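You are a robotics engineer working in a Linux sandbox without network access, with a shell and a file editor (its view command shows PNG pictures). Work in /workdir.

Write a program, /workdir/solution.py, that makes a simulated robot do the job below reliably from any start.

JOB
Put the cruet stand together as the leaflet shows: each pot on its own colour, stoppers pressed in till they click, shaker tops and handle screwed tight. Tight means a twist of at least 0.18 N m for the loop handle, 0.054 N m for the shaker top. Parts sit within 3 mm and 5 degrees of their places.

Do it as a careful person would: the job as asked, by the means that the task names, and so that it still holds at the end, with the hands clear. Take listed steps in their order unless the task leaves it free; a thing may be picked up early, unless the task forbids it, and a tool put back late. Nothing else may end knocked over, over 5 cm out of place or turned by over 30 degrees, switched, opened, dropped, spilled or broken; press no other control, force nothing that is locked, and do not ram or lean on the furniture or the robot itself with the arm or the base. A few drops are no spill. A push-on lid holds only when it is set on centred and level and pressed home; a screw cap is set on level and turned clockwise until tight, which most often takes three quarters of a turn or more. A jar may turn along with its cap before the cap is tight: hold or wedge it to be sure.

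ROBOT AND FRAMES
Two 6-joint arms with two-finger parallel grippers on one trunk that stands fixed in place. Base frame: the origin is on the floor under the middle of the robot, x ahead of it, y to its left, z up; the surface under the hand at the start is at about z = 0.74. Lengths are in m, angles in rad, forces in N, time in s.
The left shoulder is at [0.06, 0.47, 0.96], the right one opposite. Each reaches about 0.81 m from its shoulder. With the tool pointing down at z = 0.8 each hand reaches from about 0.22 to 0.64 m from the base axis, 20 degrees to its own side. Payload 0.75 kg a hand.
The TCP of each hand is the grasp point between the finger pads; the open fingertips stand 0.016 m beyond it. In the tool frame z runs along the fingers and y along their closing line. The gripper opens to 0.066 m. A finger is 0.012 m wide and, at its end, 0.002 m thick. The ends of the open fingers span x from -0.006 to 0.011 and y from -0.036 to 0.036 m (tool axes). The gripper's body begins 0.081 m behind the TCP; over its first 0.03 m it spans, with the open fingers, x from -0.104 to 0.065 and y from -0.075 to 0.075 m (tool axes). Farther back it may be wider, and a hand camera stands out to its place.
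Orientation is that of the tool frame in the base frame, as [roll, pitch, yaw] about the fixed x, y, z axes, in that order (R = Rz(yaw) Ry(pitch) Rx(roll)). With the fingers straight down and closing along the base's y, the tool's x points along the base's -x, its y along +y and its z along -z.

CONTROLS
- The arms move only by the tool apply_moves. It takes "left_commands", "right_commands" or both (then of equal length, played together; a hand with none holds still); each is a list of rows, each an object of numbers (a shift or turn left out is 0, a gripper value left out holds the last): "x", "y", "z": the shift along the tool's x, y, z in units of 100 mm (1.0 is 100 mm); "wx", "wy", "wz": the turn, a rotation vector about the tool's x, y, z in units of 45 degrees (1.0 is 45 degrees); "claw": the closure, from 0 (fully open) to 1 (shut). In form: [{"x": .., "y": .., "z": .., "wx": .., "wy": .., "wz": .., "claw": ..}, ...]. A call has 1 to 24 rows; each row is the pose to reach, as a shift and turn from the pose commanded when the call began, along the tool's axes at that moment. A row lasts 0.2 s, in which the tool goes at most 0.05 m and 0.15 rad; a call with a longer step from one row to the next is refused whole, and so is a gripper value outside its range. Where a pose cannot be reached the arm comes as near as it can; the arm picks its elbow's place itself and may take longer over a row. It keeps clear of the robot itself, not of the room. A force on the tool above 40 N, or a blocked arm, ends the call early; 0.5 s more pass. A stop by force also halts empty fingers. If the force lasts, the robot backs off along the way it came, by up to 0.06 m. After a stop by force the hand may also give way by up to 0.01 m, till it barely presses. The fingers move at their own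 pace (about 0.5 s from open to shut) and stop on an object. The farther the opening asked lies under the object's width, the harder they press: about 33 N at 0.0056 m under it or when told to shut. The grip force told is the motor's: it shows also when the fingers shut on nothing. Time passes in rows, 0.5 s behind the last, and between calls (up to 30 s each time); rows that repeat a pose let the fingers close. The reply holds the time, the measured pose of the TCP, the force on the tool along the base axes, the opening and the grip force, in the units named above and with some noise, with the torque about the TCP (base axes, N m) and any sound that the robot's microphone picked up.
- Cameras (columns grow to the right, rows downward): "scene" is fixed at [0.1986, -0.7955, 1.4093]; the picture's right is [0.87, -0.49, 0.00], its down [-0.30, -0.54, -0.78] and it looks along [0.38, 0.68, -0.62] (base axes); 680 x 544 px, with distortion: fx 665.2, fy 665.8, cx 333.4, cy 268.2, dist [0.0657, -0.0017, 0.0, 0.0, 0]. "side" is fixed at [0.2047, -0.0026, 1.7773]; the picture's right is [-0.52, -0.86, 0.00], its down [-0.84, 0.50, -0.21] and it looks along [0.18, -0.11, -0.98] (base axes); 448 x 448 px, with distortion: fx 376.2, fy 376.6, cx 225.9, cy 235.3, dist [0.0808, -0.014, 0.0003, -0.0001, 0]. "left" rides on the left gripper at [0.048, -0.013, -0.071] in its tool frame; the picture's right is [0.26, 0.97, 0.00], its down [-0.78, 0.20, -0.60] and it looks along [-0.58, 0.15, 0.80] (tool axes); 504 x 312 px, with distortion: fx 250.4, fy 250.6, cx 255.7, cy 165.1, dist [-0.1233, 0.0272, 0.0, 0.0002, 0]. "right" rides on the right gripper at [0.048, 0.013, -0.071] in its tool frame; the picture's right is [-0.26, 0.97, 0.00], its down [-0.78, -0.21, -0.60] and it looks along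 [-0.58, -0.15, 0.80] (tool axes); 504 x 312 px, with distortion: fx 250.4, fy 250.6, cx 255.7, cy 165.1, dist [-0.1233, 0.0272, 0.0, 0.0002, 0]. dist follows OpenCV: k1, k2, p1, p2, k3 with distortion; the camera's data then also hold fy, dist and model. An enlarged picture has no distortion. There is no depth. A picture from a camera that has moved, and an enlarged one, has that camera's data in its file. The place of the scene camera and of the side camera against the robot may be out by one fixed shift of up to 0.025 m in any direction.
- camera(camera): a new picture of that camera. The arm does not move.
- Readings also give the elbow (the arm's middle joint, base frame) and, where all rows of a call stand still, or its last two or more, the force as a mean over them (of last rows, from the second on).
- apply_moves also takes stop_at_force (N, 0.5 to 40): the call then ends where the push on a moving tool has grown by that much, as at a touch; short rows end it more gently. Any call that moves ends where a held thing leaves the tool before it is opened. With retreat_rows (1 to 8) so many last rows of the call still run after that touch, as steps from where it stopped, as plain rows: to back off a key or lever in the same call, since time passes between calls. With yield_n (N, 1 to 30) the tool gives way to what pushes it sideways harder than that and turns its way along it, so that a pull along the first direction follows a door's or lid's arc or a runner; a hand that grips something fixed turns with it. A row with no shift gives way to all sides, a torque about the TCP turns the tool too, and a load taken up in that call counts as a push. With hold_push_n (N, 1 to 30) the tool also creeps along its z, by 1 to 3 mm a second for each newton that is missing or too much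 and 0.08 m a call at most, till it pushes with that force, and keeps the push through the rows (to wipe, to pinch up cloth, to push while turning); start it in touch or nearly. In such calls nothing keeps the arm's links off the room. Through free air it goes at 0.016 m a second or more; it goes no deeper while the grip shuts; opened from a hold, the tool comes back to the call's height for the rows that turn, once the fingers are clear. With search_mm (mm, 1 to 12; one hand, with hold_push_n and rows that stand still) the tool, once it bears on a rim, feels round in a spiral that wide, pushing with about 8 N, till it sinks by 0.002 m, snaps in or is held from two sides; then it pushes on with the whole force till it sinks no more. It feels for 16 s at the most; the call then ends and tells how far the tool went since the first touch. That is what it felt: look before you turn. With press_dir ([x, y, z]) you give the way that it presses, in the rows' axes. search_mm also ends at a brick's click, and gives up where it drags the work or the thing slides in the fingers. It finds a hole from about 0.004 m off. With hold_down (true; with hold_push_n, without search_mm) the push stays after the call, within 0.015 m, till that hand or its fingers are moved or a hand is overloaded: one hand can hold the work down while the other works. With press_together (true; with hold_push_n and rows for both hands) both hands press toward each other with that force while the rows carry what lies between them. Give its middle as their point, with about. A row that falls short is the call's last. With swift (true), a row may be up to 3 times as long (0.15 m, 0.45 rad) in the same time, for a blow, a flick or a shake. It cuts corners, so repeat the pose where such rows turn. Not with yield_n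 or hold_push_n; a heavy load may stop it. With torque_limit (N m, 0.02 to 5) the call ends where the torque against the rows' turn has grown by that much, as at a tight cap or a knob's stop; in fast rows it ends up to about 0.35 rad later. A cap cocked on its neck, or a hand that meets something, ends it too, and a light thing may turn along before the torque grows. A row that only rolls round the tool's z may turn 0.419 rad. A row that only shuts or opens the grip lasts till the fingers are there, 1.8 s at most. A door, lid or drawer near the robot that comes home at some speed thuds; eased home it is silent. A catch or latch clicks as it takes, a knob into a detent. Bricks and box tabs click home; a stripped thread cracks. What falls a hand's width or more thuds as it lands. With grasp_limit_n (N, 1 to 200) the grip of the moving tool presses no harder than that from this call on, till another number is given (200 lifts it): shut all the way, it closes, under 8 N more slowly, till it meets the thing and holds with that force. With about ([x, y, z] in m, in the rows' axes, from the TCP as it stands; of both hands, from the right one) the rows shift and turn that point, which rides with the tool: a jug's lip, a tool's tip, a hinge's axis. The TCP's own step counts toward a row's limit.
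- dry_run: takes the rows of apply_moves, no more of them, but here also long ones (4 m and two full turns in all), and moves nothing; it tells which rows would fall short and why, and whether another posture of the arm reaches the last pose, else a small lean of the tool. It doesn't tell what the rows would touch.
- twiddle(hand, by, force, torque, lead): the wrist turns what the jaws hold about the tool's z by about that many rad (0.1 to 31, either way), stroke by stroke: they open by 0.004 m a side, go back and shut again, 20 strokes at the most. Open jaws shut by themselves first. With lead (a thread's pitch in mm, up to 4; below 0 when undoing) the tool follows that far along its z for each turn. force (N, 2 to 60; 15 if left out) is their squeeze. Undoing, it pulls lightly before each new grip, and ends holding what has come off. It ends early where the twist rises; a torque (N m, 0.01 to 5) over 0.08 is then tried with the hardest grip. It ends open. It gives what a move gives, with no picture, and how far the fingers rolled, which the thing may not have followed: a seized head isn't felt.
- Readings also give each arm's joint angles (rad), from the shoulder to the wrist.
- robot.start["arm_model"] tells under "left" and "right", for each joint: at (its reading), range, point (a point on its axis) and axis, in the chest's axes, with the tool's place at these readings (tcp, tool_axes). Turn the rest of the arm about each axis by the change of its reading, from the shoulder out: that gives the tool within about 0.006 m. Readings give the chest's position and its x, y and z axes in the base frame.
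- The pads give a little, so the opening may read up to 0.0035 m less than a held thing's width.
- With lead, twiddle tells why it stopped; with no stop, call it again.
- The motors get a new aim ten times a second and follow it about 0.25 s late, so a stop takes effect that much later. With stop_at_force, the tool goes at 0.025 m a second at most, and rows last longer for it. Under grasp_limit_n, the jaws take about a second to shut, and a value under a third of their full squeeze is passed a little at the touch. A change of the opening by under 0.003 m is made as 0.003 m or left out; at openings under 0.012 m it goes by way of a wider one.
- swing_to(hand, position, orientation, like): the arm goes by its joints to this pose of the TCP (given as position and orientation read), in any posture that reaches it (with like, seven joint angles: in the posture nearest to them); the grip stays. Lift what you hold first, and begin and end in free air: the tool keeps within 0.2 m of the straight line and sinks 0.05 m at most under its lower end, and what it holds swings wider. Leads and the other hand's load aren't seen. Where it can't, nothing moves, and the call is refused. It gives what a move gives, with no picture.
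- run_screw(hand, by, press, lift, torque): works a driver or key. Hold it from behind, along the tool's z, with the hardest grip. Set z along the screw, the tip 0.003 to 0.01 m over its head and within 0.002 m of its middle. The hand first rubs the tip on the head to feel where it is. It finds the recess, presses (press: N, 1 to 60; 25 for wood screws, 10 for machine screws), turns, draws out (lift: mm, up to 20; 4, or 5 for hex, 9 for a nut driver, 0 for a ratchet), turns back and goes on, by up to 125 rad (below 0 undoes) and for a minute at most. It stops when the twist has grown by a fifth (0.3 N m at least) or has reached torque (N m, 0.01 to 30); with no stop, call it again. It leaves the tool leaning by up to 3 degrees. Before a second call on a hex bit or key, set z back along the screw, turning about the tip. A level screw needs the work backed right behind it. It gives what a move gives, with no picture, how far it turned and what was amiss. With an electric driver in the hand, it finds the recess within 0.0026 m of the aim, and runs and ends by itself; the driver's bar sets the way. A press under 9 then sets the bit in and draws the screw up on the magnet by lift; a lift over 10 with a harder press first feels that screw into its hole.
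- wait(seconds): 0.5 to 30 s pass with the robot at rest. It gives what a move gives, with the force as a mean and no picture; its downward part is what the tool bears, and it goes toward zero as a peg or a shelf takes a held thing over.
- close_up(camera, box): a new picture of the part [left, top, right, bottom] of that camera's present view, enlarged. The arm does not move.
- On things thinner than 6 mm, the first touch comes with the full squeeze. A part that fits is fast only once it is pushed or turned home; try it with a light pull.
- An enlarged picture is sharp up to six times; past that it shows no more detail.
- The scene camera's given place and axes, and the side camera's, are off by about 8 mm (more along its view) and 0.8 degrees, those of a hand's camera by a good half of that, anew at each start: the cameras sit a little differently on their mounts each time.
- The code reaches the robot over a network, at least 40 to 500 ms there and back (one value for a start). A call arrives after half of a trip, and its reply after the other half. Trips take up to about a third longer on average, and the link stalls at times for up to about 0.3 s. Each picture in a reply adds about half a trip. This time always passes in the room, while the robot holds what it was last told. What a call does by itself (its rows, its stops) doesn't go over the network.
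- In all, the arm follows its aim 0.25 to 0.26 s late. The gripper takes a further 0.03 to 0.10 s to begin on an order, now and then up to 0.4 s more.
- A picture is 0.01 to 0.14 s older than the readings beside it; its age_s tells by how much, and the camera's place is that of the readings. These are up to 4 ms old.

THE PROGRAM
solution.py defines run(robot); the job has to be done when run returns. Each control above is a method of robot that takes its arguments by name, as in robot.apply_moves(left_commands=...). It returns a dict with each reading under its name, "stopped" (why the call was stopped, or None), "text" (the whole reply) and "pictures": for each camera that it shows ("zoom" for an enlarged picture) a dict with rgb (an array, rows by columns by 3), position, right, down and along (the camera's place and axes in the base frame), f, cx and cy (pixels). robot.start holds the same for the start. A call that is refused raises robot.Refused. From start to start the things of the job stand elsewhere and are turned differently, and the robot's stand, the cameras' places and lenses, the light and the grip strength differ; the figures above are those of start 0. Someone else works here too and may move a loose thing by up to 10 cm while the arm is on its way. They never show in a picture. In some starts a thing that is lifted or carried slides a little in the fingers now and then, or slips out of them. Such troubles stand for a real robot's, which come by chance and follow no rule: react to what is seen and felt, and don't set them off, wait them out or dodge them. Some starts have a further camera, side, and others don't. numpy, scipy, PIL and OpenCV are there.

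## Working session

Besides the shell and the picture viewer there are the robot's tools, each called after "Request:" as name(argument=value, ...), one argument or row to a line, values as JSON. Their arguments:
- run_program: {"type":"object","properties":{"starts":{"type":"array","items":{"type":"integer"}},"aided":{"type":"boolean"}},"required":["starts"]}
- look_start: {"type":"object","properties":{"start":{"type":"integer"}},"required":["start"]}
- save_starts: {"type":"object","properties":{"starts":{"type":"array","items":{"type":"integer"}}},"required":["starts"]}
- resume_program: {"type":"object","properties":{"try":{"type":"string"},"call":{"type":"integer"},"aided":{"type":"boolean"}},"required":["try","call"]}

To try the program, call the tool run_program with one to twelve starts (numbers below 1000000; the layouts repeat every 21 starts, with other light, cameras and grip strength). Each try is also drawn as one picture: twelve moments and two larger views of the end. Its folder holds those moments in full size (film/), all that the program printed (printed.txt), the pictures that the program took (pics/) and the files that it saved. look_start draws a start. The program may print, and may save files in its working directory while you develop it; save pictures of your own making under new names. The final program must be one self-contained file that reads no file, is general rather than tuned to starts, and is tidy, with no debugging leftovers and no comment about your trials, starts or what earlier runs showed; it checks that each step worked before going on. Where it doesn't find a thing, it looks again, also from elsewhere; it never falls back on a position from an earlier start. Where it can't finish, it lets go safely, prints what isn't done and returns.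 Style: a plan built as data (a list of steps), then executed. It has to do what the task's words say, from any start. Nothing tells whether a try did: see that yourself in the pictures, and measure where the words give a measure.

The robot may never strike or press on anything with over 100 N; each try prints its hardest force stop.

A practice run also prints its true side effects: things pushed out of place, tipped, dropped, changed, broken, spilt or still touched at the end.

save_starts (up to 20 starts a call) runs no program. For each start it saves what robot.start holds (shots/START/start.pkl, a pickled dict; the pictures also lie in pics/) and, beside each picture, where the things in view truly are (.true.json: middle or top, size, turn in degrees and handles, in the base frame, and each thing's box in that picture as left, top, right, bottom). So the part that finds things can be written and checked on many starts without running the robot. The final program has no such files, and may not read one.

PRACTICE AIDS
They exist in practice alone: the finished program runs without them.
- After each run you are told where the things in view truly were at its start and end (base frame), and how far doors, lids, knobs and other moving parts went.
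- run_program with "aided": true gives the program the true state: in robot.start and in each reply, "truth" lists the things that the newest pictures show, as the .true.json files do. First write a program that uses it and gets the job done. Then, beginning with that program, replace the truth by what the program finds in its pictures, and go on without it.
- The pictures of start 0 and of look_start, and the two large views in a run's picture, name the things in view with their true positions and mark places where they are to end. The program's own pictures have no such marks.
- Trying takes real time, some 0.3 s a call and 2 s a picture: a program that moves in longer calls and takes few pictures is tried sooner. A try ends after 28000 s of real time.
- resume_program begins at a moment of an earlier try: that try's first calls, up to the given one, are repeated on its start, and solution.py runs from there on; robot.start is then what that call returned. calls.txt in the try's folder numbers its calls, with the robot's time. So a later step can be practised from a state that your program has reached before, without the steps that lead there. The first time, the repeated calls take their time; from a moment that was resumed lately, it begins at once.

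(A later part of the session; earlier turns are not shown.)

Request:
run_program(
  starts=[105,107,112,117,119,123],
)

```text
start 105: the program ran to its end; ended at 2411 s after 1283 calls; force stops 0; side effects: none; picture: runs/030_start105/film.png
truly, at the start (base frame, m): cruet base middle [0.631, -0.092, 0.777], turned 91.0 degrees; spacer collar middle [0.356, -0.363, 0.755], turned -88.0 degrees; ring gallery middle [0.549, 0.096, 0.75], turned 93.0 degrees; oil cruet middle [0.598, -0.263, 0.794], turned -116.0 degrees; vinegar cruet middle [0.577, -0.342, 0.794], turned -126.0 degrees; sauce cruet middle [0.711, -0.421, 0.794], turned -6.0 degrees; salt shaker middle [0.634, -0.421, 0.77], turned 70.0 degrees; mustard crock middle [0.494, -0.359, 0.766], turned -59.0 degrees; mustard liner middle [0.421, -0.42, 0.765], turned 39.0 degrees; mustard lid middle [0.528, -0.423, 0.753], turned -69.0 degrees; pepper shaker middle [0.691, -0.294, 0.77], turned 60.0 degrees; loop handle middle [0.306, -0.06, 0.747], turned 34.0 degrees; oil stopper middle [0.364, 0.24, 0.75], turned 133.0 degrees; vinegar stopper middle [0.291, 0.032, 0.75], turned -155.0 degrees; sauce stopper middle [0.307, 0.184, 0.75], turned -41.0 degrees; shaker top middle [0.443, -0.28, 0.75], turned 12.0 degrees
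truly, at the end (base frame, m): cruet base middle [0.45, -0.159, 0.777], turned 65.0 degrees; spacer collar middle [0.449, -0.16, 0.767], turned 56.0 degrees; ring gallery middle [0.448, -0.16, 0.792], turned 65.0 degrees; oil cruet middle [0.403, -0.192, 0.806], turned -74.0 degrees; vinegar cruet middle [0.398, -0.137, 0.806], turned -90.0 degrees; sauce cruet middle [0.445, -0.104, 0.806], turned 105.0 degrees; salt shaker middle [0.454, -0.217, 0.782], turned 132.0 degrees; mustard crock middle [0.5, -0.183, 0.778], turned -5.0 degrees; mustard liner middle [0.5, -0.183, 0.787], turned 61.0 degrees; mustard lid middle [0.5, -0.184, 0.819], turned -43.0 degrees; pepper shaker middle [0.496, -0.128, 0.782], turned 70.0 degrees; loop handle middle [0.306, -0.06, 0.747], turned 34.0 degrees; oil stopper middle [0.403, -0.192, 0.867], turned 109.0 degrees; vinegar stopper middle [0.398, -0.137, 0.867], turned 87.0 degrees; sauce stopper middle [0.445, -0.104, 0.867], turned 90.0 degrees; shaker top middle [0.454, -0.217, 0.814], turned 74.0 degrees
LEFT ('fit', 'lid') because the lid is nowhere to be seen calls 1283 clock 2411 real 3090 cpu 891 rss 524
[222 329] TROUBLE Lost('the gallery is not where it was expected')
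[961 1224] TROUBLE Lost('the lid is not where it was expected')
[1037 1495] TROUBLE Trouble('the lid is nowhere to be seen')
[1080 1679] TROUBLE Lost('the lid is not where it was expected')
[1151 1932] TROUBLE Trouble('the lid is nowhere to be seen')
[1194 2117] TROUBLE Lost('the lid is not where it was expected')
[1210 2140] TROUBLE Trouble('the right arm was held up on its way')
[1278 2375] TROUBLE Trouble('the lid is nowhere to be seen')

start 107: the program ran to its end; ended at 1459 s after 989 calls; force stops 0; side effects: none; picture: runs/030_start107/film.png
truly, at the start (base frame, m): cruet base middle [0.501, -0.085, 0.777], turned -93.0 degrees; spacer collar middle [0.619, -0.178, 0.755], turned -107.0 degrees; ring gallery middle [0.535, 0.129, 0.75], turned 174.0 degrees; oil cruet middle [0.493, -0.321, 0.794], turned -18.0 degrees; vinegar cruet middle [0.683, -0.336, 0.794], turned -31.0 degrees; sauce cruet middle [0.42, -0.324, 0.794], turned 80.0 degrees; salt shaker middle [0.627, -0.082, 0.77], turned -10.0 degrees; mustard crock middle [0.372, -0.169, 0.766], turned -157.0 degrees; mustard liner middle [0.347, -0.29, 0.765], turned -1.0 degrees; mustard lid middle [0.279, -0.231, 0.753], turned 145.0 degrees; pepper shaker middle [0.589, -0.305, 0.77], turned -82.0 degrees; loop handle middle [0.316, 0.265, 0.748], turned 128.0 degrees; oil stopper middle [0.302, 0.007, 0.75], turned -156.0 degrees; vinegar stopper middle [0.435, 0.096, 0.75], turned -20.0 degrees; sauce stopper middle [0.396, 0.033, 0.756], turned -1.0 degrees; shaker top middle [0.279, 0.187, 0.75], turned 40.0 degrees
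truly, at the end (base frame, m): cruet base middle [0.414, -0.093, 0.777], turned -111.0 degrees; spacer collar middle [0.414, -0.093, 0.767], turned -166.0 degrees; ring gallery middle [0.415, -0.093, 0.792], turned -111.0 degrees; oil cruet middle [0.457, -0.057, 0.806], turned 50.0 degrees; vinegar cruet middle [0.467, -0.112, 0.806], turned 19.0 degrees; sauce cruet middle [0.423, -0.148, 0.806], turned 102.0 degrees; salt shaker middle [0.404, -0.037, 0.782], turned -100.0 degrees; mustard crock middle [0.362, -0.073, 0.778], turned -174.0 degrees; mustard liner middle [0.362, -0.073, 0.787], turned 28.0 degrees; mustard lid middle [0.361, -0.074, 0.819], turned -95.0 degrees; pepper shaker middle [0.371, -0.128, 0.782], turned -157.0 degrees; loop handle middle [0.316, 0.265, 0.748], turned 128.0 degrees; oil stopper middle [0.457, -0.057, 0.867], turned -159.0 degrees; vinegar stopper middle [0.467, -0.112, 0.867], turned -121.0 degrees; sauce stopper middle [0.423, -0.148, 0.867], turned -177.0 degrees; shaker top middle [0.404, -0.037, 0.814], turned 53.0 degrees
(views, things[0], poses[k])
                 ~~~~~~~~~~~~^^^^^^^^^^^^^^^^^^^^^^^^^^^^
  File "/workdir/src/f_scout.py", line 340, in examine
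    starts += [propped(start, shape, rest) for start in starts] + [
               ~~~~~~~^^^^^^^^^^^^^^^^^^^^
  File "/workdir/src/f_scout.py", line 32, in propped
    a, b, _, d = max(planes / planes[:, 2:3], key=lambda plane: plane[3])
                 ~~~^^^^^^^^^^^^^^^^^^^^^^^^^^^^^^^^^^^^^^^^^^^^^^^^^^^^^
ValueError: max() iterable argument is empty

[930 1258] TROUBLE Lost('the lid is not where it was expected')

start 112: the program ran to its end; ended at 1411 s after 861 calls; force stops 0; side effects: cruet salt top is still touched; picture: runs/030_start112/film.png
truly, at the start (base frame, m): cruet base middle [0.54, -0.02, 0.777], turned -90.0 degrees; spacer collar middle [0.438, -0.178, 0.755], turned -127.0 degrees; ring gallery middle [0.631, 0.197, 0.75], turned 2.0 degrees; oil cruet middle [0.598, -0.227, 0.794], turned -52.0 degrees; vinegar cruet middle [0.445, -0.268, 0.794], turned 70.0 degrees; sauce cruet middle [0.689, -0.104, 0.794], turned -125.0 degrees; salt shaker middle [0.337, -0.149, 0.77], turned 64.0 degrees; mustard crock middle [0.343, -0.229, 0.766], turned 112.0 degrees; mustard liner middle [0.585, -0.154, 0.765], turned -89.0 degrees; mustard lid middle [0.651, -0.324, 0.753], turned 68.0 degrees; pepper shaker middle [0.352, -0.31, 0.77], turned -172.0 degrees; loop handle middle [0.442, 0.168, 0.753], turned 126.0 degrees; oil stopper middle [0.36, -0.017, 0.75], turned 169.0 degrees; vinegar stopper middle [0.315, 0.0, 0.75], turned -172.0 degrees; sauce stopper middle [0.497, 0.272, 0.75], turned -127.0 degrees; shaker top middle [0.314, 0.194, 0.75], turned -37.0 degrees
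truly, at the end (base frame, m): cruet base middle [0.457, -0.117, 0.777], turned -122.0 degrees; spacer collar middle [0.457, -0.116, 0.767], turned -179.0 degrees; ring gallery middle [0.459, -0.117, 0.792], turned -122.0 degrees; oil cruet middle [0.506, -0.089, 0.806], turned -114.0 degrees; vinegar cruet middle [0.506, -0.145, 0.806], turned 78.0 degrees; sauce cruet middle [0.457, -0.172, 0.808], turned 164.0 degrees; salt shaker middle [0.458, -0.061, 0.782], turned -5.0 degrees; mustard crock middle [0.343, -0.229, 0.766], turned 112.0 degrees; mustard liner middle [0.585, -0.154, 0.765], turned -89.0 degrees; mustard lid middle [0.651, -0.324, 0.753], turned 68.0 degrees; pepper shaker middle [0.324, 0.539, 1.041], turned -17.0 degrees; loop handle middle [0.442, 0.168, 0.753], turned 126.0 degrees; oil stopper middle [0.506, -0.089, 0.867], turned 127.0 degrees; vinegar stopper middle [0.506, -0.145, 0.867], turned -75.0 degrees; sauce stopper middle [0.462, -0.169, 0.868], turned 157.0 degrees; shaker top middle [0.298, 0.533, 1.067], turned 95.0 degrees
While withdrawing: there is no place to put the second top down
LEFT ('fit', 'second top') because there is no place to put the second top down calls 861 clock 1411 real 1763 cpu 154 rss 532
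[348 622] TROUBLE Lost('the vinegar cruet is not where it was expected')
[846 1389] TROUBLE Lost('the pepper shaker is not where it was expected')
[848 1392] TROUBLE Trouble('there is no place to put the second top down')
[850 1394] TROUBLE Trouble('there is no place to put the second top down')
[852 1397] TROUBLE Trouble('there is no place to put the second top down')
[854 1399] TROUBLE Trouble('there is no place to put the second top down')
[856 1401] TROUBLE Trouble('there is no place to put the second top down')
[858 1403] TROUBLE Trouble('there is no place to put the second top down')

start 117: the program ran to its end; ended at 1588 s after 1149 calls; force stops 0; side effects: none; picture: runs/030_start117/film.png
truly, at the start (base frame, m): cruet base middle [0.503, -0.057, 0.777], turned 16.0 degrees; spacer collar middle [0.335, -0.02, 0.755], turned -65.0 degrees; ring gallery middle [0.583, 0.156, 0.75], turned 104.0 degrees; oil cruet middle [0.749, -0.333, 0.794], turned -67.0 degrees; vinegar cruet middle [0.314, -0.299, 0.794], turned -165.0 degrees; sauce cruet middle [0.486, -0.21, 0.794], turned 117.0 degrees; salt shaker middle [0.335, -0.222, 0.77], turned -113.0 degrees; mustard crock middle [0.537, -0.381, 0.766], turned -129.0 degrees; mustard liner middle [0.682, -0.265, 0.765], turned 1.0 degrees; mustard lid middle [0.409, -0.37, 0.753], turned -170.0 degrees; pepper shaker middle [0.354, -0.109, 0.77], turned -113.0 degrees; loop handle middle [0.447, 0.09, 0.748], turned 40.0 degrees; oil stopper middle [0.336, 0.293, 0.75], turned 139.0 degrees; vinegar stopper middle [0.279, 0.022, 0.75], turned -109.0 degrees; sauce stopper middle [0.414, -0.222, 0.75], turned -150.0 degrees; shaker top middle [0.561, -0.249, 0.75], turned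 107.0 degrees
truly, at the end (base frame, m): cruet base middle [0.434, -0.091, 0.777], turned 32.0 degrees; spacer collar middle [0.433, -0.091, 0.767], turned -83.0 degrees; ring gallery middle [0.433, -0.089, 0.792], turned 31.0 degrees; oil cruet middle [0.379, -0.092, 0.806], turned 9.0 degrees; vinegar cruet middle [0.405, -0.043, 0.806], turned 75.0 degrees; sauce cruet middle [0.46, -0.042, 0.806], turned 158.0 degrees; salt shaker middle [0.407, -0.14, 0.782], turned -89.0 degrees; mustard crock middle [0.463, -0.138, 0.778], turned -98.0 degrees; mustard liner middle [0.463, -0.137, 0.787], turned 62.0 degrees; mustard lid middle [0.463, -0.137, 0.819], turned -148.0 degrees; pepper shaker middle [0.49, -0.09, 0.782], turned 171.0 degrees; loop handle middle [0.434, -0.091, 0.874], turned 71.0 degrees; oil stopper middle [0.379, -0.092, 0.867], turned 153.0 degrees; vinegar stopper middle [0.405, -0.043, 0.867], turned -174.0 degrees; sauce stopper middle [0.46, -0.042, 0.867], turned -164.0 degrees; shaker top middle [0.407, -0.14, 0.814], turned -64.0 degrees
DONE calls 1149 clock 1588 real 2244 cpu 150 rss 587

start 119: the program ran to its end; ended at 2180 s after 1278 calls; force stops 0; side effects: none; picture: runs/030_start119/film.png
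truly, at the start (base frame, m): cruet base middle [0.536, -0.04, 0.777], turned -93.0 degrees; spacer collar middle [0.385, -0.033, 0.755], turned -13.0 degrees; ring gallery middle [0.599, 0.166, 0.75], turned 74.0 degrees; oil cruet middle [0.666, -0.237, 0.794], turned -67.0 degrees; vinegar cruet middle [0.676, -0.072, 0.794], turned -161.0 degrees; sauce cruet middle [0.511, -0.275, 0.794], turned 166.0 degrees; salt shaker middle [0.571, -0.175, 0.77], turned -1.0 degrees; mustard crock middle [0.334, -0.305, 0.766], turned 43.0 degrees; mustard liner middle [0.338, -0.125, 0.765], turned -172.0 degrees; mustard lid middle [0.745, -0.31, 0.753], turned -93.0 degrees; pepper shaker middle [0.445, -0.269, 0.77], turned 0.0 degrees; loop handle middle [0.346, 0.096, 0.753], turned -91.0 degrees; oil stopper middle [0.299, 0.184, 0.75], turned -120.0 degrees; vinegar stopper middle [0.41, 0.015, 0.75], turned -28.0 degrees; sauce stopper middle [0.401, -0.089, 0.75], turned 161.0 degrees; shaker top middle [0.332, -0.241, 0.75], turned 87.0 degrees
truly, at the end (base frame, m): cruet base middle [0.454, -0.12, 0.777], turned -60.0 degrees; spacer collar middle [0.454, -0.12, 0.767], turned -65.0 degrees; ring gallery middle [0.456, -0.119, 0.792], turned -60.0 degrees; oil cruet middle [0.454, -0.064, 0.806], turned -21.0 degrees; vinegar cruet middle [0.502, -0.091, 0.806], turned -91.0 degrees; sauce cruet middle [0.503, -0.148, 0.806], turned -167.0 degrees; salt shaker middle [0.406, -0.092, 0.782], turned -114.0 degrees; mustard crock middle [0.406, -0.148, 0.778], turned 101.0 degrees; mustard liner middle [0.406, -0.147, 0.787], turned 168.0 degrees; mustard lid middle [0.406, -0.146, 0.819], turned -114.0 degrees; pepper shaker middle [0.455, -0.177,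 0.782], turned -35.0 degrees; loop handle middle [0.454, -0.12, 0.874], turned 56.0 degrees; oil stopper middle [0.454, -0.064, 0.867], turned 137.0 degrees; vinegar stopper middle [0.502, -0.091, 0.867], turned 67.0 degrees; sauce stopper middle [0.503, -0.148, 0.867], turned -169.0 degrees; shaker top middle [0.455, -0.177, 0.814], turned -11.0 degrees
DONE calls 1278 clock 2180 real 2908 cpu 218 rss 540
[252 500] TROUBLE Lost('the gallery is not where it was expected')
[272 534] TROUBLE Lost('the gallery is not where it was expected')
[805 1412] TROUBLE Lost('the second top is not where it was expected')

start 123: the program ran to its end; ended at 1648 s after 1139 calls; force stops 0; side effects: none; picture: runs/030_start123/film.png
truly, at the start (base frame, m): cruet base middle [0.464, -0.059, 0.777], turned -2.0 degrees; spacer collar middle [0.59, -0.106, 0.755], turned -57.0 degrees; ring gallery middle [0.569, 0.214, 0.75], turned -98.0 degrees; oil cruet middle [0.588, 0.087, 0.794], turned 111.0 degrees; vinegar cruet middle [0.573, -0.216, 0.794], turned 132.0 degrees; sauce cruet middle [0.49, -0.231, 0.794], turned 163.0 degrees; salt shaker middle [0.518, -0.299, 0.77], turned -93.0 degrees; mustard crock middle [0.303, -0.128, 0.766], turned -50.0 degrees; mustard liner middle [0.643, -0.202, 0.765], turned -30.0 degrees; mustard lid middle [0.409, -0.251, 0.753], turned 88.0 degrees; pepper shaker middle [0.285, -0.208, 0.77], turned 53.0 degrees; loop handle middle [0.395, 0.238, 0.753], turned 95.0 degrees; oil stopper middle [0.404, 0.115, 0.75], turned -166.0 degrees; vinegar stopper middle [0.335, 0.312, 0.75], turned 97.0 degrees; sauce stopper middle [0.264, 0.265, 0.75], turned -18.0 degrees; shaker top middle [0.271, 0.154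, 0.75], turned 167.0 degrees
truly, at the end (base frame, m): cruet base middle [0.44, -0.097, 0.777], turned -3.0 degrees; spacer collar middle [0.44, -0.097, 0.767], turned -90.0 degrees; ring gallery middle [0.44, -0.095, 0.792], turned -3.0 degrees; oil cruet middle [0.394, -0.066, 0.806], turned 75.0 degrees; vinegar cruet middle [0.444, -0.041, 0.806], turned 152.0 degrees; sauce cruet middle [0.489, -0.072, 0.806], turned 169.0 degrees; salt shaker middle [0.39, -0.122, 0.782], turned -86.0 degrees; mustard crock middle [0.437, -0.152, 0.778], turned -94.0 degrees; mustard liner middle [0.438, -0.152, 0.787], turned 78.0 degrees; mustard lid middle [0.438, -0.152, 0.819], turned 96.0 degrees; pepper shaker middle [0.487, -0.128, 0.782], turned 32.0 degrees; loop handle middle [0.44, -0.097, 0.874], turned -22.0 degrees; oil stopper middle [0.394, -0.066, 0.867], turned 129.0 degrees; vinegar stopper middle [0.444, -0.041, 0.867], turned 180.0 degrees; sauce stopper middle [0.489, -0.072, 0.867], turned 156.0 degrees; shaker top middle [0.487, -0.128, 0.814], turned -68.0 degrees
DONE calls 1139 clock 1648 real 2329 cpu 134 rss 592
```

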